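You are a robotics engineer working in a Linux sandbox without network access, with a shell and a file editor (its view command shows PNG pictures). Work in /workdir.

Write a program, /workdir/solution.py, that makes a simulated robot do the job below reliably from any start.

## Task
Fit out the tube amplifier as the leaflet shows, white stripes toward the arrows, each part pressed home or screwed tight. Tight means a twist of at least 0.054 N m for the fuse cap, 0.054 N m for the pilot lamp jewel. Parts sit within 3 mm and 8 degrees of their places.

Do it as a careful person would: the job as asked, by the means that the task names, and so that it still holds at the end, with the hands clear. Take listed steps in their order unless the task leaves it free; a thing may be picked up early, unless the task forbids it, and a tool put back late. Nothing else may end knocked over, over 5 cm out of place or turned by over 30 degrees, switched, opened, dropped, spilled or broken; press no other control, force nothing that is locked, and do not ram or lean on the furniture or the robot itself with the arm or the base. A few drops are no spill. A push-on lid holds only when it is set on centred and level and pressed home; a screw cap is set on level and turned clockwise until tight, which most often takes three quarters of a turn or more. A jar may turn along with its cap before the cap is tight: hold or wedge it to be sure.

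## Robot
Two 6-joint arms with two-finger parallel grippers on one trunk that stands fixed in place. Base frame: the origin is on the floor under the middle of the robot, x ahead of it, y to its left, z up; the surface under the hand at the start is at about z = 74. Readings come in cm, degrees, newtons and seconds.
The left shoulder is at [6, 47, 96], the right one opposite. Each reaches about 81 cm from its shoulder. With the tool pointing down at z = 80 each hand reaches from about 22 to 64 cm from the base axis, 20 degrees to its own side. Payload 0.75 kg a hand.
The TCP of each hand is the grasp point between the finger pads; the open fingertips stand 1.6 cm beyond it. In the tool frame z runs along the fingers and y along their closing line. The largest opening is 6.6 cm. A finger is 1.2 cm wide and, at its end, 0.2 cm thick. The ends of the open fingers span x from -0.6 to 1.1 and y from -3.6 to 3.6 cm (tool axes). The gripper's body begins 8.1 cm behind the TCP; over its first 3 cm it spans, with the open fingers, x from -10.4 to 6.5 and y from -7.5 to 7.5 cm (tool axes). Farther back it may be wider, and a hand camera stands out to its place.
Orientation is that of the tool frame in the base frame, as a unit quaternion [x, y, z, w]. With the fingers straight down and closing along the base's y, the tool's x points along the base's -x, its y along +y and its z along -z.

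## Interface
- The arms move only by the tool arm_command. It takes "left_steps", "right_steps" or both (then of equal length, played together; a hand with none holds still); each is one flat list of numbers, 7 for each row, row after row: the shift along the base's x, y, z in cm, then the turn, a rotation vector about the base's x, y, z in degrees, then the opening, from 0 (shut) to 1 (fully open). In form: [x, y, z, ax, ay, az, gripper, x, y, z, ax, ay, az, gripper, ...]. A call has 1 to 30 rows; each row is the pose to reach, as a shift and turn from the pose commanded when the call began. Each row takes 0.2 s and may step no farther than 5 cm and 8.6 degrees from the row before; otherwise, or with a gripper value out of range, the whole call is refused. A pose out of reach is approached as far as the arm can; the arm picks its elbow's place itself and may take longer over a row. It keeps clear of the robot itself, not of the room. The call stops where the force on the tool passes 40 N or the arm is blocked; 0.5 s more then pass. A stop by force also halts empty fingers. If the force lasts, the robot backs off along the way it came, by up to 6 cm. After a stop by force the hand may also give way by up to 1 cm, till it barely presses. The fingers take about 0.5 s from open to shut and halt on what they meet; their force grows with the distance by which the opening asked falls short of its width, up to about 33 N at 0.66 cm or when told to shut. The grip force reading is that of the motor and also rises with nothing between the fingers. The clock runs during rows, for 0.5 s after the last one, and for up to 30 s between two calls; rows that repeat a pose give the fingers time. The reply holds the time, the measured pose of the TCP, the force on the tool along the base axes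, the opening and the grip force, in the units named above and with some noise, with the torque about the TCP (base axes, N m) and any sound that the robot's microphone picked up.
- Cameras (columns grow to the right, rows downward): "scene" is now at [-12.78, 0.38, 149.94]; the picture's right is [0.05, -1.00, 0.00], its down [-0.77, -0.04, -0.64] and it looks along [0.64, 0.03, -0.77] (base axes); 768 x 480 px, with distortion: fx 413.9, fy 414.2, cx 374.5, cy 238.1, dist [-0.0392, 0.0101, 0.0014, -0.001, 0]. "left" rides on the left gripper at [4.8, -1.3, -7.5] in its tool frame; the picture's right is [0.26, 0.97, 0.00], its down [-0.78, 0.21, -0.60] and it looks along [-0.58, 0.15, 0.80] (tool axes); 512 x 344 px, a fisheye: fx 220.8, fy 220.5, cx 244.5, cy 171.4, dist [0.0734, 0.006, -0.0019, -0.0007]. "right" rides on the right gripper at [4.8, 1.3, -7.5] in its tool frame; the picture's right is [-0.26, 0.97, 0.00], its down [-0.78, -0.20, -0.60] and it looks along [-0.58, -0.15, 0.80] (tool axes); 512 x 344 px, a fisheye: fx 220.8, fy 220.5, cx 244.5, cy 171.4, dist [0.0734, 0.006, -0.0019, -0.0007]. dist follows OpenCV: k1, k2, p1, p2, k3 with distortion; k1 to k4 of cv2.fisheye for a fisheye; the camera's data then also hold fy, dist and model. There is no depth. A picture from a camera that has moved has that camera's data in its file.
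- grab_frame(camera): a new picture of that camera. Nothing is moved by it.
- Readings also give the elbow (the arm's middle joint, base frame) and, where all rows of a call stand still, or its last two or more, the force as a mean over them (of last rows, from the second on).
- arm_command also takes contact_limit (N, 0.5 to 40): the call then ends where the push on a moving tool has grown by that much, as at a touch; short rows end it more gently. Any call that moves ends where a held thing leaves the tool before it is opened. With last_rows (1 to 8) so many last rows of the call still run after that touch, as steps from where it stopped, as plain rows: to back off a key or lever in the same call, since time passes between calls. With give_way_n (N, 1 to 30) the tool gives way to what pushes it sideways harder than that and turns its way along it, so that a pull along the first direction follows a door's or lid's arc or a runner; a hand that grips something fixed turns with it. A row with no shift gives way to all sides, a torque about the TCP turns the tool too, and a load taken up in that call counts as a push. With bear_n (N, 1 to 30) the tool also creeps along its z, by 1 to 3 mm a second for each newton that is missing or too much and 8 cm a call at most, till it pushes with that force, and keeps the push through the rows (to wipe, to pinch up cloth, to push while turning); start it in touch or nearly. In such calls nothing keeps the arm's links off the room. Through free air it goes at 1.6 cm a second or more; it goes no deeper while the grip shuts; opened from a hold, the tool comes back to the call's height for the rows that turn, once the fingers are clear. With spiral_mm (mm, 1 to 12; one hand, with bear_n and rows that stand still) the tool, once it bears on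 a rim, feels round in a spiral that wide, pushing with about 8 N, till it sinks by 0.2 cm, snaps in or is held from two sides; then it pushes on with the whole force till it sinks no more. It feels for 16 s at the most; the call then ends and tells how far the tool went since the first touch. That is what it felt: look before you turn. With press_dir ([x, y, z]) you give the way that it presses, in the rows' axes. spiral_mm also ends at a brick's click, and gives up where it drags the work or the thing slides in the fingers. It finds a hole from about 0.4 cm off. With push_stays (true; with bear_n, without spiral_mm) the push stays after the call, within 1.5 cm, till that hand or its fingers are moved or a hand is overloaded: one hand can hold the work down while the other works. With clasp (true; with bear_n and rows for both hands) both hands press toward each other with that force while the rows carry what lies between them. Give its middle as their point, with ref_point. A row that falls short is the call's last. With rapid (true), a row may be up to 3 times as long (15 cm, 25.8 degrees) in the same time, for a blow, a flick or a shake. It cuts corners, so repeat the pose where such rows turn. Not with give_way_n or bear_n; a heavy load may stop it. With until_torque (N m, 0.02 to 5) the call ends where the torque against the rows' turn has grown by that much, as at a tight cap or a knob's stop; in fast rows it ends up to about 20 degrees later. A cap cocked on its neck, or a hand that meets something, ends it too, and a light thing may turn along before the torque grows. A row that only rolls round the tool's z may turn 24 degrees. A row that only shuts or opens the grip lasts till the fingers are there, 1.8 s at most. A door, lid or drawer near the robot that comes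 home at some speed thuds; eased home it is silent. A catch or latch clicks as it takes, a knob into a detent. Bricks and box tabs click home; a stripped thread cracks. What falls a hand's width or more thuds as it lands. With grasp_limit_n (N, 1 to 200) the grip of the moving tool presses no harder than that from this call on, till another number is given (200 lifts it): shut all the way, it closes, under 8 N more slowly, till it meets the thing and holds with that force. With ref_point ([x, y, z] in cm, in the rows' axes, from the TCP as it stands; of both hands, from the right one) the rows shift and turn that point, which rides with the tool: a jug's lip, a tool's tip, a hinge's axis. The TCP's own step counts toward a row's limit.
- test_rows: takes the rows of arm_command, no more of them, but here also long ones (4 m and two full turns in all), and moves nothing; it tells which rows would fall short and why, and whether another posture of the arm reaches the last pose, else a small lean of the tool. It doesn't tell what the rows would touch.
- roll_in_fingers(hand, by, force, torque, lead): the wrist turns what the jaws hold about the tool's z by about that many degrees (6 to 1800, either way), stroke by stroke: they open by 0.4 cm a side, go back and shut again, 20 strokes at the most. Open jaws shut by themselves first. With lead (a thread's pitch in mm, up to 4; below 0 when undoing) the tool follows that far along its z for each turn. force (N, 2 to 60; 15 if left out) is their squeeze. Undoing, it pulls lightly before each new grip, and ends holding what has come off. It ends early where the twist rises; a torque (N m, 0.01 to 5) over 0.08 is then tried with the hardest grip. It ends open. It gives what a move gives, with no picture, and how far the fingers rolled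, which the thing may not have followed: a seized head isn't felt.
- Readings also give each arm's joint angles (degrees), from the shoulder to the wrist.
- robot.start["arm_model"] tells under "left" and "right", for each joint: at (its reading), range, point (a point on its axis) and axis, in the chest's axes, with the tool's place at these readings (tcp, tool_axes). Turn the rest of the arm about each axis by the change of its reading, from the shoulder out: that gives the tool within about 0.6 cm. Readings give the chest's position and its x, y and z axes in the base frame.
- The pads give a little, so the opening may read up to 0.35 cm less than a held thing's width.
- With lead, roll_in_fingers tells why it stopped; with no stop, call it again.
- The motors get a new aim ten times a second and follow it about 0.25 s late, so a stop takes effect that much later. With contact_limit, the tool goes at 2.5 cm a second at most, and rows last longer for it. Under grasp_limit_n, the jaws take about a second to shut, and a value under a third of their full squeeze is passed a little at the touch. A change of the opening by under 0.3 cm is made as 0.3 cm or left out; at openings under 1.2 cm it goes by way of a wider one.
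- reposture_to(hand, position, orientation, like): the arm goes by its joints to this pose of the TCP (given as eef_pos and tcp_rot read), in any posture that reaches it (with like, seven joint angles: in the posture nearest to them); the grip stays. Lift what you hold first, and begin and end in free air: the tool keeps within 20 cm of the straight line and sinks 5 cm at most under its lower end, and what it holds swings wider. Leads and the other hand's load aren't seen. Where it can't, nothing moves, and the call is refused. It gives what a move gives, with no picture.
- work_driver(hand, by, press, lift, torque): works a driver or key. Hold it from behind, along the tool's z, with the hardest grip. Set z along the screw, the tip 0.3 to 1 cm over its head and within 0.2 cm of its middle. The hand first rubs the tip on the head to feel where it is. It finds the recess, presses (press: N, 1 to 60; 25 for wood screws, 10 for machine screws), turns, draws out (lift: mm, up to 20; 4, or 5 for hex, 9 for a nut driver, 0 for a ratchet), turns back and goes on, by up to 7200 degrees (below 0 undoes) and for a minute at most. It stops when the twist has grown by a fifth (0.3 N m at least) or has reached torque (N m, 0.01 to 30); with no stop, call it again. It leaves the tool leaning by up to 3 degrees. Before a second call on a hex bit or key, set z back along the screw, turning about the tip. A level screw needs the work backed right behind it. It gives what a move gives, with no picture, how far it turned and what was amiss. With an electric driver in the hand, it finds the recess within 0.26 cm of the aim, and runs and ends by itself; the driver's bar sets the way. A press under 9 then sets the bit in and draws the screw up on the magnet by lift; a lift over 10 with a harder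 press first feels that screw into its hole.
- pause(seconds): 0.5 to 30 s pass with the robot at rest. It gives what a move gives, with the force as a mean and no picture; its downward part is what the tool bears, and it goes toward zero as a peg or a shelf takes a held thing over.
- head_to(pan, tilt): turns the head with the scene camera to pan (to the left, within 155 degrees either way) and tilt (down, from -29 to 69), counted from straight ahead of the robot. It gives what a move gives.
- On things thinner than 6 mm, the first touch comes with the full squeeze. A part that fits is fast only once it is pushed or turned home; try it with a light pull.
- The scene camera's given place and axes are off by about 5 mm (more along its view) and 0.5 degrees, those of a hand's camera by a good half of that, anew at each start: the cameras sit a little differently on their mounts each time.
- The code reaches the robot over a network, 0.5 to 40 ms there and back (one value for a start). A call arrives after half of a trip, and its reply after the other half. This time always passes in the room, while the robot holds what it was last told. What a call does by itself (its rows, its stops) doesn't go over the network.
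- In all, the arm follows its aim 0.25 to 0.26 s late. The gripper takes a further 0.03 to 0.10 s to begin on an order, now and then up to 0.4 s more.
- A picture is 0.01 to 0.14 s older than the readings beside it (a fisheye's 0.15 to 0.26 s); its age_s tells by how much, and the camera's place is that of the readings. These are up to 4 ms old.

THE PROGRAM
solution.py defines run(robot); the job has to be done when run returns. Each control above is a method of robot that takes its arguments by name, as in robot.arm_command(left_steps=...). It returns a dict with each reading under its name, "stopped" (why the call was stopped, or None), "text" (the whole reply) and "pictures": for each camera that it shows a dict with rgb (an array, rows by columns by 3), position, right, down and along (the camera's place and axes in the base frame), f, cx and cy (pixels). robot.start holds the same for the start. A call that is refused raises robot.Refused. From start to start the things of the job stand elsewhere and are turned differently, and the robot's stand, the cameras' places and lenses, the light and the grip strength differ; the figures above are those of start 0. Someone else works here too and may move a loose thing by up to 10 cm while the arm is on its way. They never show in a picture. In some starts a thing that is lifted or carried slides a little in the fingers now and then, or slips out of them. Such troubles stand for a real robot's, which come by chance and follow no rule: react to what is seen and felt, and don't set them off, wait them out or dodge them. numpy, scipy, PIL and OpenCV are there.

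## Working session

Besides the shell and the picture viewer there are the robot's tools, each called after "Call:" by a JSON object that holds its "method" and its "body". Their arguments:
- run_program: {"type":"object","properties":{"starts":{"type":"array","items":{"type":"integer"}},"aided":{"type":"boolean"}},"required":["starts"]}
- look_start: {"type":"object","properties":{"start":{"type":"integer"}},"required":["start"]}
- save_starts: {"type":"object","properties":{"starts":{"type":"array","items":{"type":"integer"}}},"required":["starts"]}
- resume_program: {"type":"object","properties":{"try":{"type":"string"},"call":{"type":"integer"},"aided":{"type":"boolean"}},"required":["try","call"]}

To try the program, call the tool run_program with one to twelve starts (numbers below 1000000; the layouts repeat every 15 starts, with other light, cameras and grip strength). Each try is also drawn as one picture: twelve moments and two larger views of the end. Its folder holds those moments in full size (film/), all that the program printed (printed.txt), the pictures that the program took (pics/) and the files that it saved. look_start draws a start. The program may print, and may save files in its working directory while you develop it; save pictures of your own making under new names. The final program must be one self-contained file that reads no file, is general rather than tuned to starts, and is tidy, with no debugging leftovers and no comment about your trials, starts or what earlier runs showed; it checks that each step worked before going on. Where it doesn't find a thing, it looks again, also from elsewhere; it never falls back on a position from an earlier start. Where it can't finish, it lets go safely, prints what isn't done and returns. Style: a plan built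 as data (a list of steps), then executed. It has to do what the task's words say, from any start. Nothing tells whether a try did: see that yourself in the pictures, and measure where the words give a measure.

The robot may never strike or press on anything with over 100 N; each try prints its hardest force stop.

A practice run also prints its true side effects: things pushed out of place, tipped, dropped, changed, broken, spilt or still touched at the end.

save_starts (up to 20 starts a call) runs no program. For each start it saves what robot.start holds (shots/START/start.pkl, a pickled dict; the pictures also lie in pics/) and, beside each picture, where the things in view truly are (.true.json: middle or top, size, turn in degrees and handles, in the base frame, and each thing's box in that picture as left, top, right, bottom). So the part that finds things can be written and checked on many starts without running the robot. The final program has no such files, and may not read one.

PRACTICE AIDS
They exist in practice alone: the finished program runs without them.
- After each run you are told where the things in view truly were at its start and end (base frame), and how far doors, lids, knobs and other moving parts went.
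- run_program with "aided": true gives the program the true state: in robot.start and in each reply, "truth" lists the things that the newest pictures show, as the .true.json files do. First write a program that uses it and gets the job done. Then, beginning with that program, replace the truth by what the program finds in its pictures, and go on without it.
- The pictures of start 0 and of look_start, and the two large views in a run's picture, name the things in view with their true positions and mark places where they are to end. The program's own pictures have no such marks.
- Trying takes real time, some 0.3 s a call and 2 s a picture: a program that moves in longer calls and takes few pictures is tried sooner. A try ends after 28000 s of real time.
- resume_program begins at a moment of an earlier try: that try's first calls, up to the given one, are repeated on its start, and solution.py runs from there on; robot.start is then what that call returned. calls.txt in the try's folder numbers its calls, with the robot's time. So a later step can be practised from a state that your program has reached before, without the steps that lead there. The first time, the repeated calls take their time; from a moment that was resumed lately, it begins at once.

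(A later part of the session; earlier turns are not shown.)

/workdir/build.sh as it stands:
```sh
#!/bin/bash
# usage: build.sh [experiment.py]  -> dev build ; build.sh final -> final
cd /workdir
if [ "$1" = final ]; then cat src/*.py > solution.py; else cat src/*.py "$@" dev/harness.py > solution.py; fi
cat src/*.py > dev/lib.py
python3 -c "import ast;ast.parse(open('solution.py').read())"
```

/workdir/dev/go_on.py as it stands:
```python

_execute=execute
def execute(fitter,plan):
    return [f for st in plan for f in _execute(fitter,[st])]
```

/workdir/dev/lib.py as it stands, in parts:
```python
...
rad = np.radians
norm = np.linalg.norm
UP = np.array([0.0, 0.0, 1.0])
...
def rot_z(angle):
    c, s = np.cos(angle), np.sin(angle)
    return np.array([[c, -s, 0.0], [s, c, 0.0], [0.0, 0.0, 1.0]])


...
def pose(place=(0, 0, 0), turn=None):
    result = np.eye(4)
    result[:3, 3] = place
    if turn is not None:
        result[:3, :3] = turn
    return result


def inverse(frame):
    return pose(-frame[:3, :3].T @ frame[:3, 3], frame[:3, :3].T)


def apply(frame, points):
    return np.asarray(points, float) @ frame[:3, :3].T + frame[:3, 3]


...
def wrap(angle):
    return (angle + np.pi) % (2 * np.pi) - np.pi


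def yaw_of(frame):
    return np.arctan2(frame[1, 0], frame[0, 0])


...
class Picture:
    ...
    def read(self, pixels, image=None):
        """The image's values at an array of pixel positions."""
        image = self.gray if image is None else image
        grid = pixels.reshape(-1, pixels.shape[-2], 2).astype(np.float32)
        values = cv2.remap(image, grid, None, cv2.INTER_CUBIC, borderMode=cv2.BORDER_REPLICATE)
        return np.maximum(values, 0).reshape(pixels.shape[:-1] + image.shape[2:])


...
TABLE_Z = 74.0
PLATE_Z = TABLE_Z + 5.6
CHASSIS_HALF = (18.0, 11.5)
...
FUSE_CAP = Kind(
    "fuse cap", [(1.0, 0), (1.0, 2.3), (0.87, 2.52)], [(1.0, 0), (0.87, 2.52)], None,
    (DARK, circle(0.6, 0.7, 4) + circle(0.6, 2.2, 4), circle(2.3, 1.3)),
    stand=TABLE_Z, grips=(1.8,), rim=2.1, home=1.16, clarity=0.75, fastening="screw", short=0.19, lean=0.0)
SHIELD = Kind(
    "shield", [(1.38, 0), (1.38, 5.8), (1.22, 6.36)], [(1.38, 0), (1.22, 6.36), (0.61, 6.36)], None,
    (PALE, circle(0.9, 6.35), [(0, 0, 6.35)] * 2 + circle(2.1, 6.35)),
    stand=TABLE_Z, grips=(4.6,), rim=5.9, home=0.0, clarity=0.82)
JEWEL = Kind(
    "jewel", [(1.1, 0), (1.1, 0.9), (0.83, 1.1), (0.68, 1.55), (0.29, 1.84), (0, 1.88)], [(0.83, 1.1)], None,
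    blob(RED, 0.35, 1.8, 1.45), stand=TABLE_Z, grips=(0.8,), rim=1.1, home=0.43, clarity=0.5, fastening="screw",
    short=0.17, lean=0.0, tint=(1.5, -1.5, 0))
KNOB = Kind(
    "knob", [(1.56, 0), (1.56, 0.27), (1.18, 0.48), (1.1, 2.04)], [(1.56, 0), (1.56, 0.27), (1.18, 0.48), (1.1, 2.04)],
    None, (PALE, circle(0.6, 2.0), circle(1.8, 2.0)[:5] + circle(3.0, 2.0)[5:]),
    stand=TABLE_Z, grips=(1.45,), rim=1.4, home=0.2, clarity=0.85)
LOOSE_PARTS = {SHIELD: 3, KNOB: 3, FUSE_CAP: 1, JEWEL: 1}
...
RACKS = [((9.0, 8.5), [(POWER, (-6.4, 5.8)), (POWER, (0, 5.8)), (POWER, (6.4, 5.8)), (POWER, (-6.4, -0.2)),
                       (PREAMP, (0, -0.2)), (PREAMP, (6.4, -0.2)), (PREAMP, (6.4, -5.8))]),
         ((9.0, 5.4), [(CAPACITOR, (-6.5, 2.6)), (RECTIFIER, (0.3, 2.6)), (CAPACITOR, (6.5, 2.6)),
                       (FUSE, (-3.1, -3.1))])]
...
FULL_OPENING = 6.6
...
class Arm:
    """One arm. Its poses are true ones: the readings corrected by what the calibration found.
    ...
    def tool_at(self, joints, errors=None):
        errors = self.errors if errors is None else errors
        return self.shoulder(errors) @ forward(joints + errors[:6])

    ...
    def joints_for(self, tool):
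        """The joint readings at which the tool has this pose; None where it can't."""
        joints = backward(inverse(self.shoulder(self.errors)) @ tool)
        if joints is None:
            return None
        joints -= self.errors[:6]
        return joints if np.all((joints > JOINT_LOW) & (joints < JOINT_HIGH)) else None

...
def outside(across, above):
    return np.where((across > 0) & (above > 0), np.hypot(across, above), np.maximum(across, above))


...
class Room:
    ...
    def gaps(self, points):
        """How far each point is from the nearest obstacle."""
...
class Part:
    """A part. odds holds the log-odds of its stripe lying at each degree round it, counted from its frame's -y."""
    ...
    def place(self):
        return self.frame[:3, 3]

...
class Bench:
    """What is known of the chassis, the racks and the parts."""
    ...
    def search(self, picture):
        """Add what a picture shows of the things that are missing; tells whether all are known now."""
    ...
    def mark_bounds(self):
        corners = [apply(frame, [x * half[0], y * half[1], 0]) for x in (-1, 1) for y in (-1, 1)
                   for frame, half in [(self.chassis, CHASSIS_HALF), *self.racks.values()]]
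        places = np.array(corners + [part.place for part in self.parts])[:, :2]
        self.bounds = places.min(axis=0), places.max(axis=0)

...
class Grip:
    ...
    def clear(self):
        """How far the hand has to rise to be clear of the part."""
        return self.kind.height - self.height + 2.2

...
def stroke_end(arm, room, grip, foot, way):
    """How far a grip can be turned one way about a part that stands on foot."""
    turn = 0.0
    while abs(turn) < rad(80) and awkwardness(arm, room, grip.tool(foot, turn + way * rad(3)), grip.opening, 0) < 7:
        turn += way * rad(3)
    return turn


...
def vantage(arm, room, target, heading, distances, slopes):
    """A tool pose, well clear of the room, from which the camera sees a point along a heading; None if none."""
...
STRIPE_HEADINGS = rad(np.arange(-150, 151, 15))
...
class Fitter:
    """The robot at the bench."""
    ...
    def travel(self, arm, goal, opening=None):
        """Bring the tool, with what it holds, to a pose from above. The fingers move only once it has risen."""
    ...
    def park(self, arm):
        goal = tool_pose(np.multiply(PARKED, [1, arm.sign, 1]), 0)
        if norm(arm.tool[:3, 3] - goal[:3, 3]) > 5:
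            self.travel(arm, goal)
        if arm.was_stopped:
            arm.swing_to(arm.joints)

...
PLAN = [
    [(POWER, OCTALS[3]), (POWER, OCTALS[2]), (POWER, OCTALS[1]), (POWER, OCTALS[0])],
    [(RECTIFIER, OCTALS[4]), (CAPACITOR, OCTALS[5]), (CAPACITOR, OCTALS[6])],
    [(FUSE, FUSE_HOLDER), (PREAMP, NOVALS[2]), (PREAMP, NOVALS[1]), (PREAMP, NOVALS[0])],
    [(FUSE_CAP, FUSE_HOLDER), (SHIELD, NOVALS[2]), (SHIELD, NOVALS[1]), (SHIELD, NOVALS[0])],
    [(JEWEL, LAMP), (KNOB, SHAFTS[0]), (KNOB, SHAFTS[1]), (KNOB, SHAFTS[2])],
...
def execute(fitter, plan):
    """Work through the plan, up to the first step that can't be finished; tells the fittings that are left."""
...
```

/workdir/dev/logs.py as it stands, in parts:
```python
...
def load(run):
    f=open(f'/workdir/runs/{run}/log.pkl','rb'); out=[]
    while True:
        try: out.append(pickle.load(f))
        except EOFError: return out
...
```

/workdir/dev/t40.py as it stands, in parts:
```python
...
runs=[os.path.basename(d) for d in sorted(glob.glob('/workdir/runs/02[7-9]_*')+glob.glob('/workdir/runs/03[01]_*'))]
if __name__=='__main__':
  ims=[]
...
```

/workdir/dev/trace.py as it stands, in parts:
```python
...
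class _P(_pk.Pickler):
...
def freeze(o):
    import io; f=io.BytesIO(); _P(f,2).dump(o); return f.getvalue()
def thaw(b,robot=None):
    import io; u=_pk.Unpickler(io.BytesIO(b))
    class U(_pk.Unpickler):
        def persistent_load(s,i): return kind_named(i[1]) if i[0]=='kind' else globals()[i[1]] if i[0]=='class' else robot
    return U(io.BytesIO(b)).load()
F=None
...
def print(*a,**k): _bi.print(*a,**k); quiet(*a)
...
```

View /workdir/v/a.png

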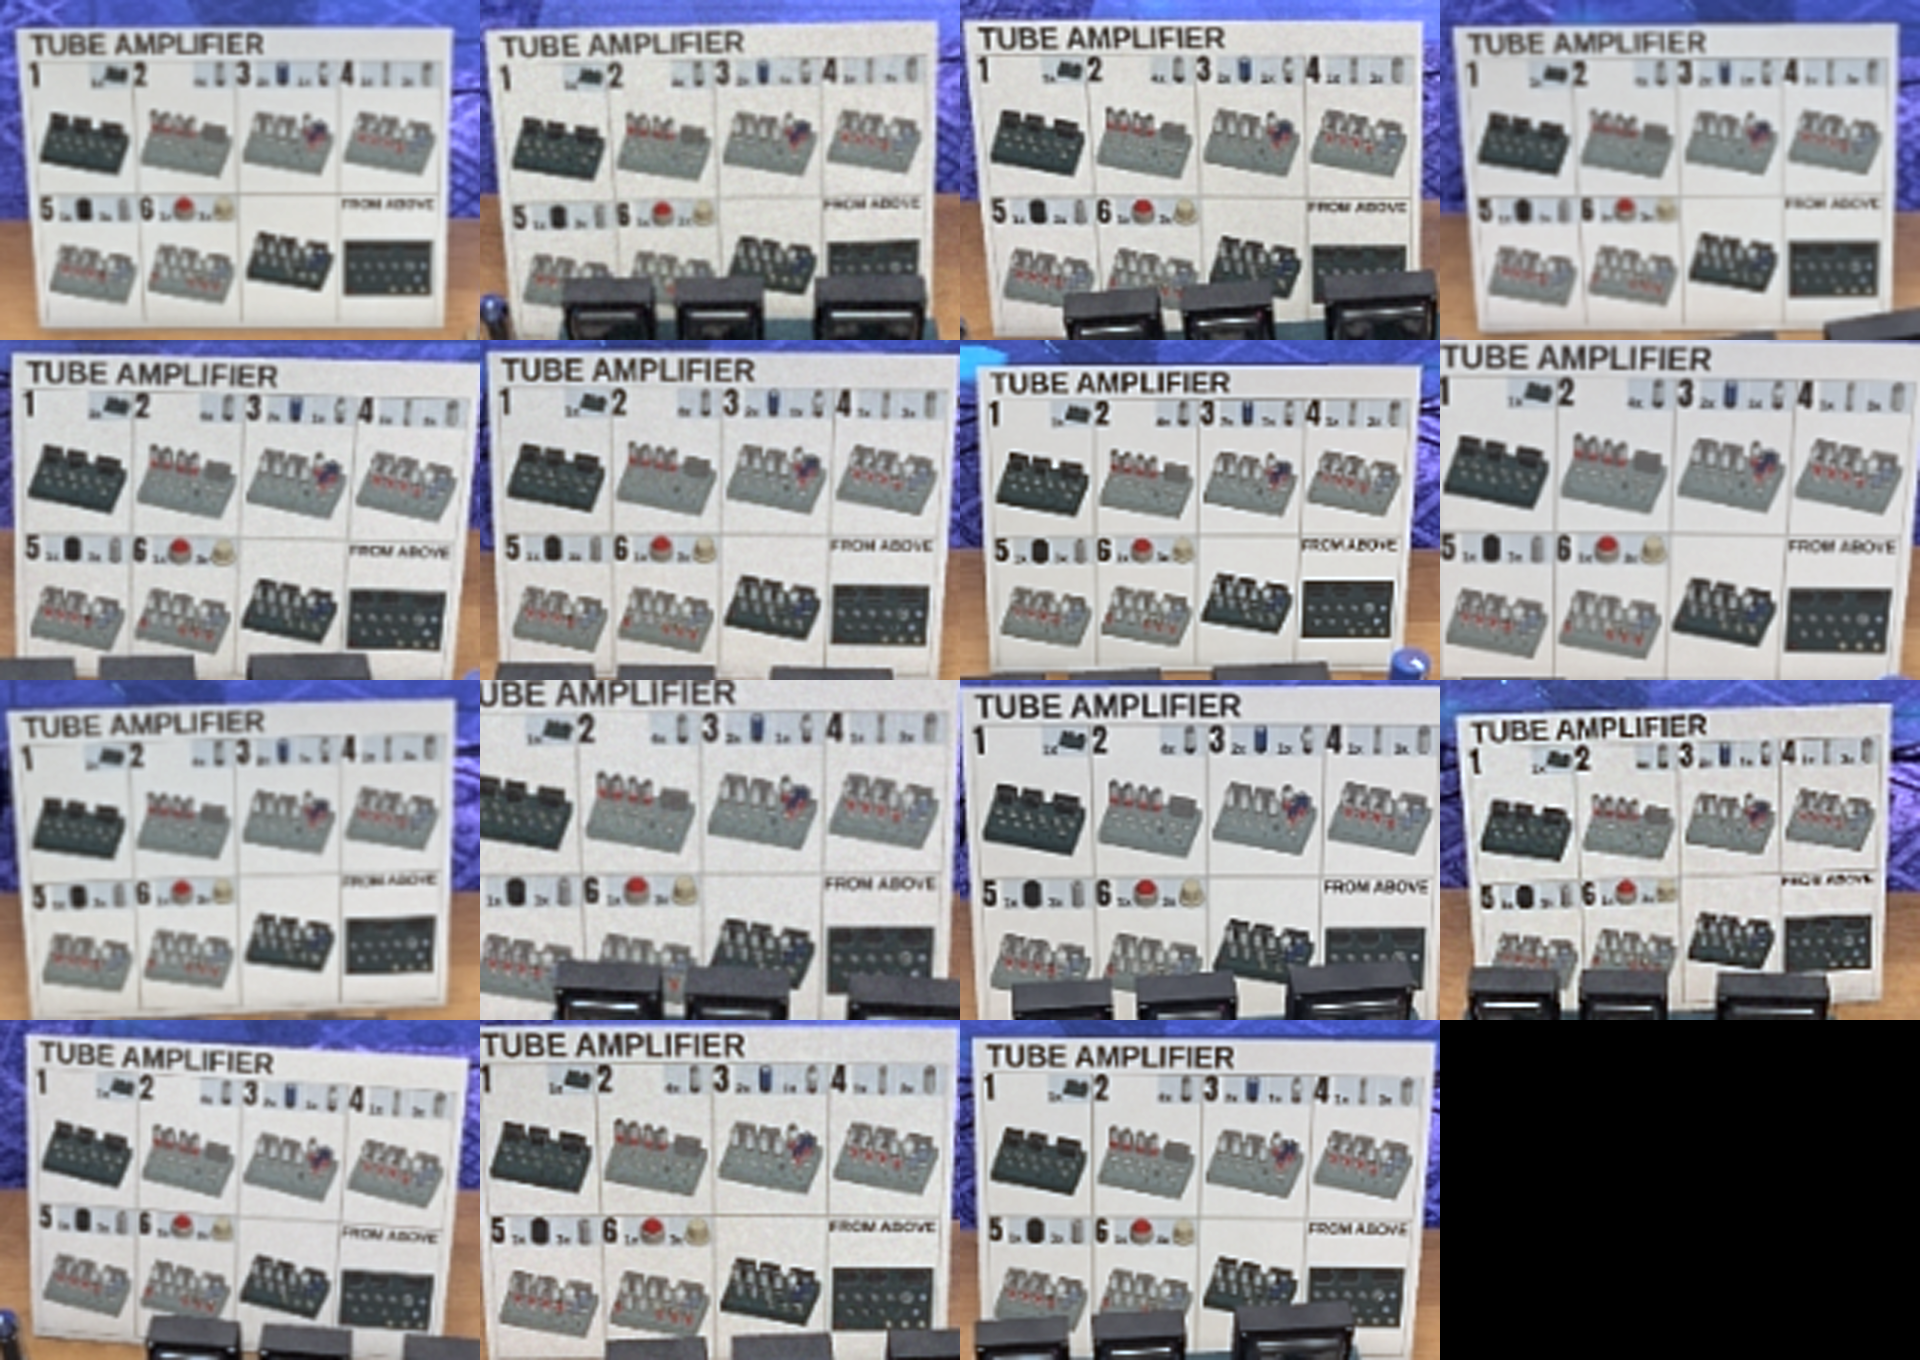

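```bash
cd /workdir && ./build.sh dev/trace.py dev/go_on.py && cat > dev/t66.py <<'E'
from logs import *
import re
exec(open('/workdir/dev/trace.py').read().split('F=None')[0])
best={}
for run in sorted(os.listdir('/workdir/runs')):
    if run[:3] in('035','036','039'): best[int(run.split('start')[1])%15]=run
out=[]
for l in range(15):
    log=load(best[l]); F=thaw([r for n,nm,k,r in log if nm=='note:snap'][0][1]); b=F.bench
    out.append(freeze(F))
    c=b.chassis; print(l,'chassis',c[:2,3],'%.0f'%np.degrees(yaw_of(c)),*['| rack %s %.0f'%(f[:2,3]-[0,c[1,3]],np.degrees(yaw_of(f))) for f,h in b.racks.values()])
    L=[p for p in b.parts if p.rack is None]
    print('     ',*['%s(%.0f,%.0f)'%(p.kind.name[:2],*(p.place[:2]-[0,c[1,3]])) for p in L],'min gap %.1f'%min(norm(p.place-q.place) for p in L for q in L if p is not q),
      'to chassis %.1f'%min(outside(*(abs(apply(inverse(c),p.place)[:2])-CHASSIS_HALF)) for p in L),'to rack %.1f'%min(outside(*(abs(apply(inverse(f),p.place)[:2])-h)) for p in L for f,h in b.racks.values()))
pickle.dump(out,open('/workdir/dev/layouts.pkl','wb'))
E
python3 dev/t66.py; python3 - <<'E'
import re,glob
for f in sorted(glob.glob('/workdir/runs/039_*/trace.txt')):
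    out=[];cur=None
    for l in open(f):
        if '=====' in l: cur=[]; out.append(cur)
        m=re.search(r'twist (\S+)',l)
        if m: cur.append(float(m.group(1)))
    print(f[14:26],*['n %d free %.3f last %s |'%(len(c),sum(c[:3])/3,c[-3:]) for c in out if c])
E
```

```text
0 chassis [47.22  8.92] -89 | rack [60.3  33.08] -99 | rack [ 67.2  -32.32] -87
      sh(29,18) sh(43,22) sh(46,33) kn(34,-22) kn(50,-43) kn(54,-36) fu(42,-29) je(27,33) min gap 8.1 to chassis 4.3 to rack 5.4
1 chassis [54.96  1.04] -90 | rack [56.7  29.26] -90 | rack [ 64.2  -35.84] -93
      sh(32,11) sh(36,19) sh(30,24) kn(46,-36) kn(34,-21) kn(53,-33) fu(50,-24) je(30,31) min gap 7.5 to chassis 5.8 to rack 6.0
2 chassis [55.52  9.34] -85 | rack [57.6  35.06] -111 | rack [ 64.2  -35.14] -102
      sh(31,18) sh(37,24) sh(32,35) kn(35,-30) kn(29,-18) kn(28,-25) fu(49,-25) je(38,38) min gap 6.6 to chassis 6.7 to rack 10.7
3 chassis [49.93 -0.55] -77 | rack [52.8  35.35] -93 | rack [ 56.1  -31.25] -93
      sh(30,20) sh(39,26) sh(30,35) kn(38,-27) kn(41,-38) kn(29,-12) fu(42,-28) je(36,33) min gap 4.4 to chassis 6.7 to rack 5.2
4 chassis [49.91 -2.99] -89 | rack [59.4  37.19] -108 | rack [ 57.   -33.01] -84
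      sh(35,18) sh(33,30) sh(40,27) kn(41,-31) kn(39,-23) kn(29,-11) fu(47,-24) je(40,43) min gap 8.0 to chassis 3.2 to rack 3.6
5 chassis [51.35 -0.76] -92 | rack [56.4  35.56] -54 | rack [ 62.1  -34.04] -84
      sh(28,24) sh(37,29) sh(38,24) kn(47,-37) kn(40,-30) kn(32,-23) fu(40,-26) je(34,37) min gap 4.9 to chassis 5.8 to rack 9.6
6 chassis [50.01 -0.72] -86 | rack [56.1  33.72] -66 | rack [ 61.8  -30.18] -90
      sh(30,24) sh(36,23) sh(40,29) kn(51,-34) kn(43,-24) kn(35,-24) fu(51,-28) je(41,40) min gap 6.0 to chassis 4.9 to rack 3.6
7 chassis [49.26 -0.85] -91 | rack [60.6  33.25] -78 | rack [ 58.8  -34.85] -87
      sh(38,22) sh(39,27) sh(46,35) kn(40,-24) kn(32,-19) kn(48,-22) fu(49,-31) je(41,39) min gap 4.9 to chassis 3.8 to rack 4.7
8 chassis [48.15  0.81] -87 | rack [62.4  33.69] -96 | rack [ 59.4  -32.61] -63
      sh(31,30) sh(42,22) sh(39,27) kn(38,-36) kn(38,-24) kn(44,-23) fu(39,-30) je(31,42) min gap 5.2 to chassis 4.0 to rack 8.0
9 chassis [57.26 -2.56] -94 | rack [54.9  32.56] -78 | rack [ 57.   -34.04] -78
      sh(31,17) sh(32,25) sh(38,28) kn(38,-21) kn(38,-13) kn(33,-28) fu(44,-27) je(27,35) min gap 7.2 to chassis 6.6 to rack 6.4
10 chassis [57.43 -2.58] -84 | rack [60.6  34.68] -84 | rack [ 60.   -33.42] -81
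      sh(37,27) sh(45,31) sh(43,23) kn(37,-28) kn(46,-32) kn(32,-19) fu(50,-25) je(42,45) min gap 6.9 to chassis 5.7 to rack 3.4
11 chassis [55.25 -2.38] -92 | rack [56.4  33.28] -96 | rack [ 56.7  -34.22] -81
      sh(32,25) sh(34,19) sh(35,32) kn(40,-27) kn(34,-22) kn(28,-18) fu(46,-28) je(33,42) min gap 5.8 to chassis 9.4 to rack 4.1
12 chassis [46.3 -1. ] -96 | rack [52.2 35.2] -90 | rack [ 63.3 -31.7] -99
      sh(36,24) sh(28,22) sh(53,22) kn(39,-23) kn(32,-33) kn(52,-25) fu(44,-27) je(29,35) min gap 7.1 to chassis 5.0 to rack 3.8
13 chassis [52.08 -1.8 ] -87 | rack [57.  36.6] -84 | rack [ 63.3 -31.2] -102
      sh(31,26) sh(36,23) sh(39,29) kn(43,-33) kn(34,-12) kn(50,-35) fu(43,-22) je(36,41) min gap 6.2 to chassis 3.1 to rack 6.6
14 chassis [55.35 -2.8 ] -86 | rack [61.5 36.4] -114 | rack [ 61.5 -33.8] -84
      sh(32,21) sh(35,27) sh(41,32) kn(35,-11) kn(32,-24) kn(30,-34) fu(38,-16) je(28,36) min gap 6.0 to chassis 7.4 to rack 9.0
039_start105 n 33 free -0.003 last [0.133, 0.151, 0.112] | n 9 free -0.000 last [0.033, 0.1, 0.097] |
039_start106 n 26 free -0.016 last [0.088, 0.087, 0.109] | n 10 free 0.025 last [0.091, 0.085, 0.103] |
039_start107 n 46 free -0.002 last [0.016, 0.06, 0.04] | n 16 free 0.002 last [0.215, 0.09, 0.137] |
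039_start108 n 16 free 0.018 last [0.092, 0.106, 0.109] | n 9 free -0.006 last [0.116, 0.094, 0.092] |
039_start109 n 17 free 0.020 last [0.084, 0.107, 0.119] | n 10 free -0.023 last [0.105, 0.098, 0.101] |
039_start110 n 17 free 0.026 last [0.128, 0.108, 0.107] | n 9 free -0.011 last [0.086, 0.092, 0.079] |
039_start111 n 16 free 0.035 last [0.1, 0.099, 0.095] | n 10 free -0.009 last [0.103, 0.066, 0.068] |
039_start112 n 16 free 0.030 last [0.09, 0.114, 0.103] | n 11 free -0.035 last [0.07, 0.123, 0.062] |
039_start113 n 16 free 0.009 last [0.134, 0.092, 0.119] | n 10 free 0.005 last [0.105, 0.083, 0.094] |
039_start114 n 25 free -0.010 last [0.085, 0.098, 0.078] | n 11 free -0.028 last [0.093, 0.102, 0.134] |
039_start115 n 22 free -0.005 last [0.099, 0.084, 0.1] | n 12 free -0.009 last [0.081, 0.09, 0.099] |
039_start116 n 19 free 0.024 last [0.083, 0.097, 0.08] | n 10 free -0.012 last [0.068, 0.064, 0.066] |
```

```bash
cd /workdir && awk '/===== fuse cap/{f=1} /===== shield/{f=0} f' runs/039_start107/trace.txt | cut -c1-190; awk '/===== jewel/{f=1} /===== knob/{f=0} f' runs/039_start116/trace.txt | cut -c1-190;  awk '/===== jewel/{f=1} /===== knob/{f=0} f' runs/039_start107/trace.txt | cut -c1-190
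```

```text
[586] ===== fuse cap (5.8, -4.4)
[587] choose right [ 48.96 -16.05  74.  ] cost 14.5 h 1.8 lean 42 head 126 turn -102  
[590]  locate 1 True 0.69 [ 49.09 -16.09] 
[592]  locate 1 True 0.67 [ 49.08 -16.09] 
[592]  locate 2 True 0.66 [ 49.08 -16.08] 
[594]  lower h 0.05 off [ 0.08 -0.01] rot [-0.1  0.1  0. ] F [-14.6, -6.4, 6.0]
[595]  took opening 1.97 of 2.00 pad off [0.19 0.12 0.06]
[599]  view fits 0.51 0.54 0.54 own moved [-0.02  0.02 -0.04] marks 10 at [ 5.9  -4.42  4.66] yaw -17.2 tilt [0.3 0. ] 
[602]  view fits 0.69 0.69 0.69 own moved [ 0.04  0.02 -0.07] marks 17 at [ 5.84 -4.35  3.38] yaw -17.5 tilt [ 0.1 -0. ] 
[611]  lower h 0.02 off [-0.09 -0.02] rot [-0.3  0.4 -0.9] F [-0.8, -0.1, 4.5]
[614]   stroke head 3 twist 0.079 [106, 52] open 2.01 pad off [-0.12 -0.01  0.18] 
[623]   stroke head 3 twist -0.043 [-35, -50, -42] open 2.02 pad off [-0.1  -0.02 -0.04] 
[629]   stroke head 2 twist -0.042 [-57, -25] open 1.98 pad off [-0.03 -0.01  0.05] 
[637]   stroke head 2 twist -0.053 [-73, -29, -55] open 2.04 pad off [-0.12 -0.   -0.02] 
[643]   stroke head 2 twist 0.032 [0, 63] open 2.0 pad off [-0.02  0.    0.05] 
[652]   stroke head 2 twist -0.016 [-70, 3, 19] open 2.04 pad off [-0.16  0.   -0.03] 
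[658]   stroke head 2 twist -0.055 [-108, 0] open 1.98 pad off [-0.09 -0.01  0.02] 
[666]   stroke head 2 twist -0.046 [-79, -51, -7] open 2.04 pad off [-0.15 -0.02 -0.01] 
[673]   stroke head 2 twist -0.036 [-28, -44] open 1.98 pad off [-0.16  0.02 -0.05] 
[684]   stroke head 3 twist -0.041 [-72, -27, -21] open 2.04 pad off [-0.2   0.   -0.15] 
[690]   stroke head 2 twist -0.052 [-57, -46] open 1.98 pad off [-0.06 -0.01  0.13] 
[697]   stroke head 2 twist -0.036 [-54, -72, 20] open 2.04 pad off [ 0.   -0.02  0.07] 
[705]   stroke head 2 twist -0.014 [-44, 16] open 1.99 pad off [ 0.   -0.02  0.05] 
[712]   stroke head 2 twist -0.030 [-60, 13, -43] open 2.04 pad off [-0.05 -0.01  0.02] 
[719]   stroke head 2 twist -0.033 [-49, -17] open 1.99 pad off [-0.03 -0.02  0.04] 
[728]   stroke head 2 twist -0.003 [-50, -2, 43] open 2.04 pad off [-0.09 -0.01  0.04] 
[735]   stroke head 2 twist -0.035 [-63, -6] open 2.01 pad off [ 0.   -0.    0.03] 
[742]   stroke head 2 twist 0.006 [-90, 14, 93] open 2.04 pad off [-0.01 -0.01  0.06] 
[751]   stroke head 2 twist 0.019 [27, 10] open 1.98 pad off [-0.18 -0.02 -0.02] 
[758]   stroke head 2 twist -0.027 [-61, -23, 4] open 2.04 pad off [-0.02 -0.01  0.07] 
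[765]   stroke head 2 twist -0.008 [-66, 49] open 1.99 pad off [-0.13 -0.01 -0.  ] 
[772]   stroke head 2 twist -0.012 [-77, -16, 60] open 2.04 pad off [0.05 0.01 0.05] 
[780]   stroke head 2 twist -0.032 [-112, 49] open 1.99 pad off [-0.1  -0.01  0.06] 
[788]   stroke head 2 twist -0.011 [-54, 15, 5] open 2.04 pad off [-0.05  0.    0.03] 
[795]   stroke head 2 twist 0.000 [-29, 29] open 2.0 pad off [-0.09  0.01  0.04] 
[803]   stroke head 2 twist -0.014 [-50, -31, 39] open 2.04 pad off [-0.03  0.   -0.02] 
[810]   stroke head 2 twist -0.035 [-49, -20] open 1.98 pad off [-0.18 -0.02  0.05] 
[818]   stroke head 2 twist -0.010 [-54, -16, 41] open 2.04 pad off [-0.03  0.01 -0.07] 
[825]   stroke head 2 twist -0.018 [-32, -3] open 2.0 pad off [-0.05 -0.02  0.07] 
[834]   stroke head 2 twist -0.036 [-103, 22, -27] open 2.04 pad off [-0.15 -0.02 -0.11] 
[841]   stroke head 2 twist -0.048 [-95, 0] open 1.98 pad off [-0.15 -0.03  0.05] 
[849]   stroke head 2 twist -0.009 [-68, 22, 19] open 2.04 pad off [-0.15 -0.02  0.05] 
[856]   stroke head 3 twist 0.074 [6, 141] open 1.99 pad off [-0.18 -0.    0.06] 
[864]   stroke head 3 twist 0.068 [33, 23, 147] open 1.99 pad off [-0.1  -0.   -0.05] 
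[872]   stroke head 3 twist 0.127 [132, 121] open 1.99 pad off [0.08 0.   0.01] 
[882]   stroke head 3 twist 0.032 [14, -7, 89] open 1.99 pad off [ 0.02 -0.01 -0.11] 
[889]   stroke head 3 twist 0.063 [-23, 148] open 1.99 pad off [ 0.05 -0.01  0.02] 
[897]   stroke head 3 twist 0.053 [65, 74, 17] open 1.99 pad off [ 0.11 -0.01  0.03] 
[904]   stroke head 3 twist 0.061 [10, 111] open 1.99 pad off [ 0.04 -0.    0.01] 
[913]   stroke head 3 twist 0.053 [53, 46, 58] open 1.99 pad off [-0.01 -0.02  0.02] 
[920]   stroke head 3 twist 0.004 [1, 6] open 1.99 pad off [ 0.04 -0.02 -0.07] 
[928]   stroke head 3 twist 0.024 [-21, -9, 103] open 1.99 pad off [ 0.07 -0.01  0.03] 
[935]   stroke head 3 twist 0.079 [26, 131] open 1.99 pad off [ 0.18  0.01 -0.03] 
[943]   stroke head 3 twist 0.016 [-3, -9, 60] open 1.99 pad off [-0.1   0.01 -0.1 ] 
[950]   stroke head 3 twist 0.060 [-27, 147] open 1.99 pad off [ 0.03 -0.   -0.  ] 
[958]   stroke head 3 twist 0.040 [45, -7, 82] open 1.99 pad off [-0.08 -0.02 -0.11] 
[962]  END fit 0.53 [-0.02 -0.    0.01] tilt 0.6 marks 16 
[816] ===== jewel (-15.0, -9.0)
[816] choose left [33.03 39.41 74.  ] cost 3.3 h 0.8 lean 18 head 108 turn -78  
[820]  locate 1 True 0.90 [33.01 39.47] 
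[823]  locate 1 True 0.66 [32.99 39.47] 
[823]  locate 2 True 0.77 [33.   39.46] 
[825]  lower h 0.08 off [-0.18  0.01] rot [0.2 0.3 0. ] F [-1.0, 0.0, 4.9]
[827]  took opening 2.09 of 2.20 pad off [ 0.07  0.03 -0.02]
[834]  view fits 0.64 0.74 0.74 0.72 0.66 0.73 0.73 0.71 0.69 0.74 0.74 0.64 own moved [-0.    0.08 -0.03] marks None at [-15.01  -8.95   5.04] yaw 13.6 tilt [-0.5  0.5] 
[840]  view fits 0.68 0.77 0.74 0.74 0.65 0.74 0.75 0.70 0.68 0.74 0.75 0.72 own moved [-0.14 -0.    0.05] marks None at [-14.96  -9.12   4.35] yaw 13.7 tilt [-1.6  2.7] 
[849]  lower h 0.36 off [ 0.02 -0.05] rot [ 0.7 -0.3  0.1] F [-11.9, 10.6, 13.5]
[857]  view fits 0.42 0.67 0.66 0.29 0.42 0.67 0.68 0.38 0.43 0.67 0.67 0.38 own moved [-0.01  0.05 -0.04] marks None at [-14.98  -9.01   3.92] yaw 13.8 tilt [-2.9  5. ] 
[866]  lower h -0.01 off [-0.    0.04] rot [ 0.7 -0.3  0.3] F [-3.7, 6.6, 5.5]
[871]   stroke head -50 twist -0.044 [-62, -75, -40, 2] open 2.09 pad off [-0.06  0.01  0.05] 
[883]   stroke head -50 twist -0.002 [26, 12, -58, 12, 11, -40, 20] open 2.13 pad off [-0.07  0.05 -0.09] 
[895]   stroke head -50 twist 0.009 [91, -48, -21, -9, -32, 74] open 2.09 pad off [ 0.05 -0.09 -0.06] 
[906]   stroke head -50 twist -0.041 [55, 21, -60, -82, -64, -50, -108] open 2.16 pad off [-0.04  0.02 -0.03] 
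[919]   stroke head -50 twist -0.018 [45, 23, -25, -18, -80, -51] open 2.1 pad off [ 0.03 -0.12 -0.06] 
[930]   stroke head -51 twist 0.017 [58, 90, 57, -12, 22, -60, -33] open 2.13 pad off [-0.   -0.05  0.05] 
[942]   stroke head -50 twist 0.060 [58, 42, 107, 115, 23, 14] open 2.09 pad off [-0.13  0.08 -0.08] 
[955]   stroke head -50 twist 0.068 [42, 208, 23, 70, 70, 58, 2] open 2.07 pad off [-0.19  0.15 -0.14] 
[964]   stroke head -11 twist 0.064 [65, 127, 34, 29] open 2.09 pad off [-0.42  0.05 -0.13] 
[975]   stroke head -50 twist 0.066 [65, 138, 31, 82, 79, 17, 43] open 2.09 pad off [-0.14  0.14 -0.12] 
[979]  END fit 0.86 [0.01 0.02 0.1 ] tilt 0.2 marks None 
[1091] ===== jewel (-15.0, -9.0)
[1091] choose left [38.   47.56 74.  ] cost 3.1 h 0.8 lean 12 head 138 turn -114  
[1095]  locate 1 True 0.80 [37.97 47.79] 
[1099]  locate 1 True 0.47 [37.9 47.8] 
[1099]  locate 2 True 0.60 [37.94 47.8 ] 
[1103]  lower h 0.04 off [ 0.06 -0.18] rot [ 0.4 -0.  -0.7] F [-4.0, 2.5, 7.7]
[1107]  took opening 2.04 of 2.20 pad off [ 0.14 -0.1   0.04]
[1110]  view fits 0.48 0.50 0.50 0.33 own moved [ 0.03 -0.03 -0.03] marks None at [-14.75  -9.09   3.29] yaw -29.5 tilt [-0.3  0. ] 
[1115]  view fits 0.64 0.72 0.54 0.56 0.65 0.58 0.58 0.61 own moved [-0.02  0.    0.03] marks None at [-14.79  -9.28   2.71] yaw -29.3 tilt [0.7 0.2] 
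[1122]  lower h 0.04 off [-0.02  0.02] rot [0.8 1.3 0.3] F [-4.9, 2.4, 5.2]
[1127]   stroke head -56 twist -0.034 [-38, -3, -32, -59] open 2.06 pad off [-0.03  0.03  0.01] 
[1143]   stroke head -56 twist 0.045 [2, 75, -26, 38, 45, 113, 79, 30] open 2.02 pad off [-0.03  0.06 -0.09] 
[1155]   stroke head -56 twist -0.004 [56, -24, -2, 83, -52, -59, -28] open 2.08 pad off [ 0.   -0.02 -0.02] 
[1168]   stroke head -56 twist 0.002 [70, -8, -19, 3, -53, -5, -43, 71] open 2.09 pad off [ 0.02 -0.02 -0.1 ] 
[1182]   stroke head -57 twist -0.032 [61, -2, -83, -50, -90, -47, -9] open 2.08 pad off [ 0.02 -0.03 -0.07] 
[1195]   stroke head -56 twist 0.027 [113, 11, -53, 18, 49, 52, 20, 0] open 2.09 pad off [-0.01  0.03 -0.08] 
[1202]   stroke head 38 twist 0.156 [191, 120] open 2.04 pad off [-0.43 -0.32 -0.18] 
[1212]   stroke head 43 twist 0.149 [118, 180] open 2.11 pad off [-0.3  -0.28 -0.21] 
[1219]   stroke head 38 twist 0.169 [193, 144] open 2.04 pad off [-0.41 -0.31 -0.17] 
[1227]   stroke head 42 twist 0.108 [154, 60] open 2.1 pad off [-0.31 -0.27 -0.18] 
[1237]   stroke head 38 twist 0.069 [75, 62] open 1.81 pad off [-0.72 -0.57 -0.19] 
[1247]   stroke head 26 twist 0.152 [166, 122, 168] open 2.04 pad off [-0.48 -0.23 -0.18] 
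[1255]   stroke head 38 twist 0.080 [174, -13] open 2.06 pad off [-0.35 -0.27 -0.16] 
[1263]   stroke head 43 twist 0.215 [200, 228] open 2.12 pad off [-0.28 -0.26 -0.21] 
[1271]   stroke head 38 twist 0.090 [179, 0] open 2.08 pad off [-0.35 -0.25 -0.18] 
[1278]   stroke head 42 twist 0.137 [170, 103] open 1.99 pad off [-0.48 -0.43 -0.18] 
[1282]  END fit 0.81 [-0.04  0.02  0.04] tilt 0.3 marks None 
```

```bash
cd /workdir && cat > dev/dry.py <<'E'
"""kinematic dry run on made-up layouts: dry.py first last"""
import os; os.environ['OMP_NUM_THREADS']=os.environ['OPENBLAS_NUM_THREADS']='1'
from logs import *
import lib,sys,time
exec(open('/workdir/dev/trace.py').read().split('F=None')[0])
LAY=pickle.load(open('/workdir/dev/layouts.pkl','rb'))
NOTE=[]
def send(s,aims,rest=0,grip=None,**k):
    if grip is not None: s.grip=grip; s.opening=grip
    return True
def follow(s,path,rest=2,grip=None,**k):
    if len(path): s.joints=path[-1]
    return send(s,[],0,grip)
def settle(s,tool,*a,**k):
    j=s.joints_for(tool)
    if j is None: NOTE.append('UNREACH')
    else: s.joints=j
    return 0.0
Arm.send=send; Arm.follow=follow; Arm.settle=settle; Arm.lower=settle; Arm.relax=lambda s:True; Arm.look=lambda s:None
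Arm.press=lambda s,*a,**k:s.sounds.append('snap'); Bench.locate=lambda *a,**k:True
def close_on(arm,frame,grip):
    arm.opening=grip.width; arm.grip=0; return inverse(arm.tool)@frame
Fitter.close_on=staticmethod(close_on); Fitter.view_load=lambda s,a:s.bench.chassis
Fitter.see_in_seat=lambda s,a,p,seat:(s.bench.chassis@seat,s.bench.chassis@seat,True)
Fitter.survey=lambda s:[s.park(a) for a in s.arms]
def inspect(self,arm,part):
    if part.viewed: return
    room,(radius,low,high)=self.bench.room(),part.kind.stripe
    face=yaw_of(part.frame)+np.pi/2
    for h in sorted(STRIPE_HEADINGS,key=lambda h:abs(wrap(h-face))):
        t=vantage(arm,room,part.place+rot_z(h)@[-radius-0.1,0,(low+high)/2],h,(12,14,16,18,21),(42,52,32,62))
        if t is not None: break
    else: NOTE.append('NOVIEW'); t=None
    if t is not None:
        self.travel(arm,t,FULL_OPENING)
        if abs(wrap(h-face))>rad(35): NOTE.append('%s view %.0f'%(part.kind.name[:3],np.degrees(wrap(h-face))))
    part.viewed=[0]; part.odds=np.zeros(360); part.odds[0]=12
Fitter.inspect=inspect
def screw(self,arm,seat):
    load=self.loads[arm]; load.grip.heading=yaw_of(arm.tool)+np.pi
    grip,foot,room=load.grip,seat[:3,3]-0.5*load.part.kind.short*UP,self.bench.room(load.part)
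    first,last=(stroke_end(arm,room,grip,foot,way) for way in (1,-1)); NOTE.append('%s stroke %.0f lean %.0f'%(load.part.kind.name[:3],np.degrees(first-last),np.degrees(grip.lean))); return True
Fitter.screw_down=screw
_ch=Fitter.choose
def choose(s,kind,seat):
    a,m=_ch(s,kind,seat)
    if m.in_place or (m.cost>5 and kind.fastening!='screw'): NOTE.append('%s%s cost %.0f lean %.0f'%(kind.name[:3],' TWIST'*m.in_place,m.cost,np.degrees(m.grip.lean)))
    return a,m
Fitter.choose=choose
_fw=lib.find_way
def fw(arm,room,goal,points):
    up,on=_fw(arm,room,goal,points)
    g=min(room.gaps(apply(arm.tool_at(j),points)).min() for j in up+on)
    if g<0.15: NOTE.append('gap %.1f'%g)
    return up,on
lib.find_way=fw
def edge(frame,half,p): return outside(*(abs(apply(inverse(frame),p)[:2])-half))
def outline(f,h): return [apply(f,[x*h[0],y*h[1],0]) for x in np.linspace(-1,1,9) for y in np.linspace(-1,1,9)]
def layout(seed):
    r=np.random.default_rng(seed); U=r.uniform; F=thaw(LAY[seed%15],NS(Refused=ZeroDivisionError)); b=F.bench
    while True:
        y=U(-5,11); b.chassis=pose([U(45,59),y,PLATE_Z],rot_z(rad(U(-104,-76))))
        fr=[pose([U(51,64),y+U(29,38),0],rot_z(rad(U(-126,-54)))),pose([U(55,68.5),y+U(-37,-29),0],rot_z(rad(U(-118,-62))))]
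        if all(min(edge(b.chassis,CHASSIS_HALF,p) for p in outline(f,R[0]))>2 for f,R in zip(fr,RACKS)): break
    b.racks={i:(f,RACKS[i][0]) for i,f in enumerate(fr)}; b.parts=[]
    for i,offs in enumerate([[20,-35,0,55,-20,40,10],[30,-25,-50,0]]):
        for (kind,place),o in zip(RACKS[i][1],offs): b.parts.append(Part(kind,pose(apply(fr[i],[*place,kind.stand]),rot_z(yaw_of(fr[i])+rad(o))),i))
    for kind,(xs,ys) in {SHIELD:((27,53),(10,36)),KNOB:((27,55),(-43,-10)),FUSE_CAP:((37,52),(-32,-15)),JEWEL:((26,47),(30,46))}.items():
        for _ in range(LOOSE_PARTS[kind]):
            while True:
                p=np.array([U(*xs),y+U(*ys),TABLE_Z])
                if all(norm(p[:2]-q.place[:2])>4.2 for q in b.parts) and all(edge(f,h,p)>3 for f,h in [(b.chassis,CHASSIS_HALF),*b.racks.values()]): break
            b.parts.append(Part(kind,pose(p)))
    b.mark_bounds(); return F
if __name__=='__main__':
  for seed in range(int(sys.argv[1]),int(sys.argv[2])) if len(sys.argv)==3 else map(int,sys.argv[2:]):
    F=layout(seed); b=F.bench; NOTE.clear(); t=time.time(); left=[]
    lib.print=lambda *a:NOTE.append('!'+a[0])
    for st in PLAN: left+=execute(F,[st])
    print(seed,'FAIL'*bool(left),'c',b.chassis[:2,3].round(),'%.0f'%np.degrees(yaw_of(b.chassis)),*['r %s %.0f'%(f[:2,3].round(),np.degrees(yaw_of(f))) for f,h in b.racks.values()],list(dict.fromkeys(NOTE)),'%.0fs'%(time.time()-t),flush=True)
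E
(python3 dev/dry.py 0 30 > v/dry_a.txt 2>&1 &) ; timeout 550 python3 dev/dry.py 30 60 > v/dry_b.txt 2>&1; cat v/dry_a.txt v/dry_b.txt | cut -c1-300
```

```text
0  c [49.  5.] -103 r [51. 42.] -60 r [ 63. -26.] -88 ['fus stroke 30 lean 24', 'jew stroke 132 lean 12'] 28s
1  c [58.  3.] -100 r [63. 35.] -96 r [ 66. -31.] -87 ['fus stroke 30 lean 54', 'jew stroke 129 lean 12'] 18s
2  c [49. -1.] -81 r [52. 34.] -74 r [ 58. -37.] -103 ['fus stroke 69 lean 18', 'jew stroke 117 lean 18'] 31s
3  c [50. -3.] -90 r [57. 31.] -73 r [ 68. -38.] -82 ['fus stroke 66 lean 18', 'jew stroke 135 lean 12'] 26s
4  c [52. 10.] -77 r [52. 45.] -99 r [ 66. -26.] -69 ['fus stroke 33 lean 36', 'jew stroke 135 lean 12'] 28s
5  c [54. 11.] -97 r [57. 49.] -61 r [ 66. -23.] -90 ['fus stroke 18 lean 60', 'jew stroke 132 lean 12'] 25s
6  c [50.  4.] -94 r [56. 41.] -80 r [ 64. -31.] -80 ['fus stroke 45 lean 18', 'jew stroke 129 lean 12'] 27s
7  c [58.  5.] -82 r [54. 37.] -63 r [ 55. -25.] -73 ['fus stroke 33 lean 36', 'jew stroke 135 lean 12'] 23s
8  c [59.  0.] -95 r [61. 37.] -98 r [ 61. -34.] -112 ['fus stroke 33 lean 30', 'jew stroke 135 lean 12'] 18s
9  c [49.  9.] -87 r [61. 44.] -60 r [ 67. -21.] -117 ['fus stroke 36 lean 36', 'jew stroke 129 lean 12'] 24s
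10  c [48. 10.] -81 r [53. 44.] -116 r [ 64. -20.] -94 ['fus stroke 36 lean 30', 'jew stroke 129 lean 12'] 27s
11  c [50.  5.] -90 r [60. 36.] -116 r [ 66. -27.] -89 ['fus stroke 42 lean 30', 'jew stroke 135 lean 12'] 24s
12  c [58. -1.] -99 r [53. 31.] -109 r [ 64. -37.] -68 ['fus stroke 36 lean 30', 'jew stroke 117 lean 18'] 23s
13  c [49. 11.] -81 r [52. 44.] -67 r [ 61. -22.] -111 ['fus stroke 30 lean 30', 'jew stroke 129 lean 12'] 28s
14  c [50.  8.] -84 r [62. 43.] -87 r [ 65. -23.] -92 ['fus stroke 39 lean 36', 'jew stroke 132 lean 12'] 21s
15  c [56.  6.] -94 r [52. 40.] -115 r [ 65. -28.] -92 ['gap -0.0', 'fus stroke 27 lean 48', 'jew stroke 135 lean 12'] 22s
16  c [51.  4.] -101 r [56. 39.] -124 r [ 67. -26.] -116 ['fus stroke 33 lean 30', 'jew stroke 135 lean 12'] 24s
17  c [47.  9.] -88 r [56. 39.] -98 r [ 61. -24.] -77 ['fus stroke 39 lean 36', 'jew stroke 129 lean 12'] 24s
18  c [55.  1.] -96 r [52. 39.] -85 r [ 64. -31.] -91 ['fus stroke 36 lean 24', 'jew stroke 132 lean 12'] 22s
19  c [58.  2.] -96 r [52. 34.] -74 r [ 66. -31.] -101 ['fus stroke 33 lean 36', 'jew stroke 120 lean 18'] 21s
20  c [46.  0.] -91 r [59. 34.] -116 r [ 64. -32.] -92 ['fus stroke 69 lean 18', 'jew stroke 132 lean 12'] 25s
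21  c [53.  7.] -84 r [52. 42.] -55 r [ 61. -29.] -64 ['fus stroke 33 lean 36', 'jew stroke 132 lean 12'] 27s
30  c [51. -1.] -101 r [59. 35.] -64 r [ 59. -37.] -96 ['fus stroke 63 lean 18', 'jew stroke 135 lean 12'] 27s
31  c [46.  9.] -85 r [57. 45.] -123 r [ 56. -26.] -63 ['fus stroke 36 lean 24', 'jew stroke 132 lean 12'] 30s
32  c [53. -2.] -93 r [55. 33.] -56 r [ 68. -34.] -72 ['fus stroke 69 lean 18', 'jew stroke 129 lean 12'] 26s
33  c [53.  2.] -79 r [54. 36.] -100 r [ 65. -31.] -107 ['fus stroke 54 lean 18', 'jew stroke 132 lean 12'] 27s
34  c [58.  1.] -101 r [55. 36.] -81 r [ 59. -30.] -118 ['fus stroke 27 lean 36', 'jew stroke 135 lean 12'] 24s
35  c [56.  9.] -99 r [64. 42.] -126 r [ 56. -27.] -85 ['fus stroke 12 lean 54', 'jew stroke 129 lean 12'] 21s
36  c [51. -2.] -79 r [56. 33.] -89 r [ 62. -32.] -104 ['fus stroke 69 lean 18', 'jew stroke 120 lean 18'] 27s
37  c [54.  6.] -102 r [60. 38.] -94 r [ 68. -30.] -108 ['fus stroke 21 lean 42', 'jew stroke 132 lean 12'] 21s
38  c [48.  3.] -84 r [59. 40.] -123 r [ 66. -30.] -93 ['fus stroke 66 lean 18', 'jew stroke 132 lean 12'] 26s
39  c [53.  3.] -100 r [55. 37.] -69 r [ 57. -32.] -65 ['fus stroke 33 lean 24', 'jew stroke 129 lean 12'] 26s
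40  c [55.  7.] -78 r [52. 42.] -60 r [ 61. -28.] -84 ['fus stroke 39 lean 36', 'jew stroke 135 lean 12'] 25s
41  c [56. 10.] -100 r [62. 47.] -101 r [ 62. -22.] -99 ['fus stroke 12 lean 54', 'jew stroke 135 lean 12'] 19s
42  c [50.  2.] -78 r [59. 39.] -94 r [ 58. -30.] -114 ['fus stroke 66 lean 18', 'jew stroke 132 lean 12'] 25s
43  c [46.  5.] -103 r [62. 40.] -110 r [ 65. -29.] -94 ['fus stroke 42 lean 12', 'jew stroke 132 lean 12'] 26s
44  c [58.  5.] -92 r [63. 42.] -74 r [ 55. -26.] -68 ['fus stroke 30 lean 48', 'jew stroke 132 lean 12'] 19s
45  c [52.  4.] -83 r [62. 38.] -70 r [ 66. -28.] -95 ['fus stroke 45 lean 24', 'jew stroke 135 lean 12'] 21s
46  c [46.  9.] -96 r [59. 47.] -120 r [ 63. -21.] -89 ['fus stroke 24 lean 30', 'jew stroke 132 lean 12'] 24s
47  c [56.  7.] -91 r [52. 45.] -103 r [ 58. -23.] -89 ['fus stroke 30 lean 48', 'jew stroke 132 lean 12'] 23s
48  c [53.  1.] -90 r [60. 36.] -64 r [ 63. -32.] -75 ['fus stroke 48 lean 18', 'jew stroke 135 lean 12'] 22s
49  c [57. -3.] -86 r [56. 32.] -59 r [ 63. -40.] -110 ['fus stroke 54 lean 18', 'jew stroke 132 lean 12'] 21s
50  c [57.  8.] -89 r [64. 39.] -79 r [ 56. -25.] -95 ['fus stroke 27 lean 48', 'jew stroke 123 lean 18'] 18s
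51  c [49. 10.] -97 r [54. 46.] -110 r [ 66. -21.] -94 ['fus stroke 18 lean 36', 'jew stroke 132 lean 12'] 27s
```

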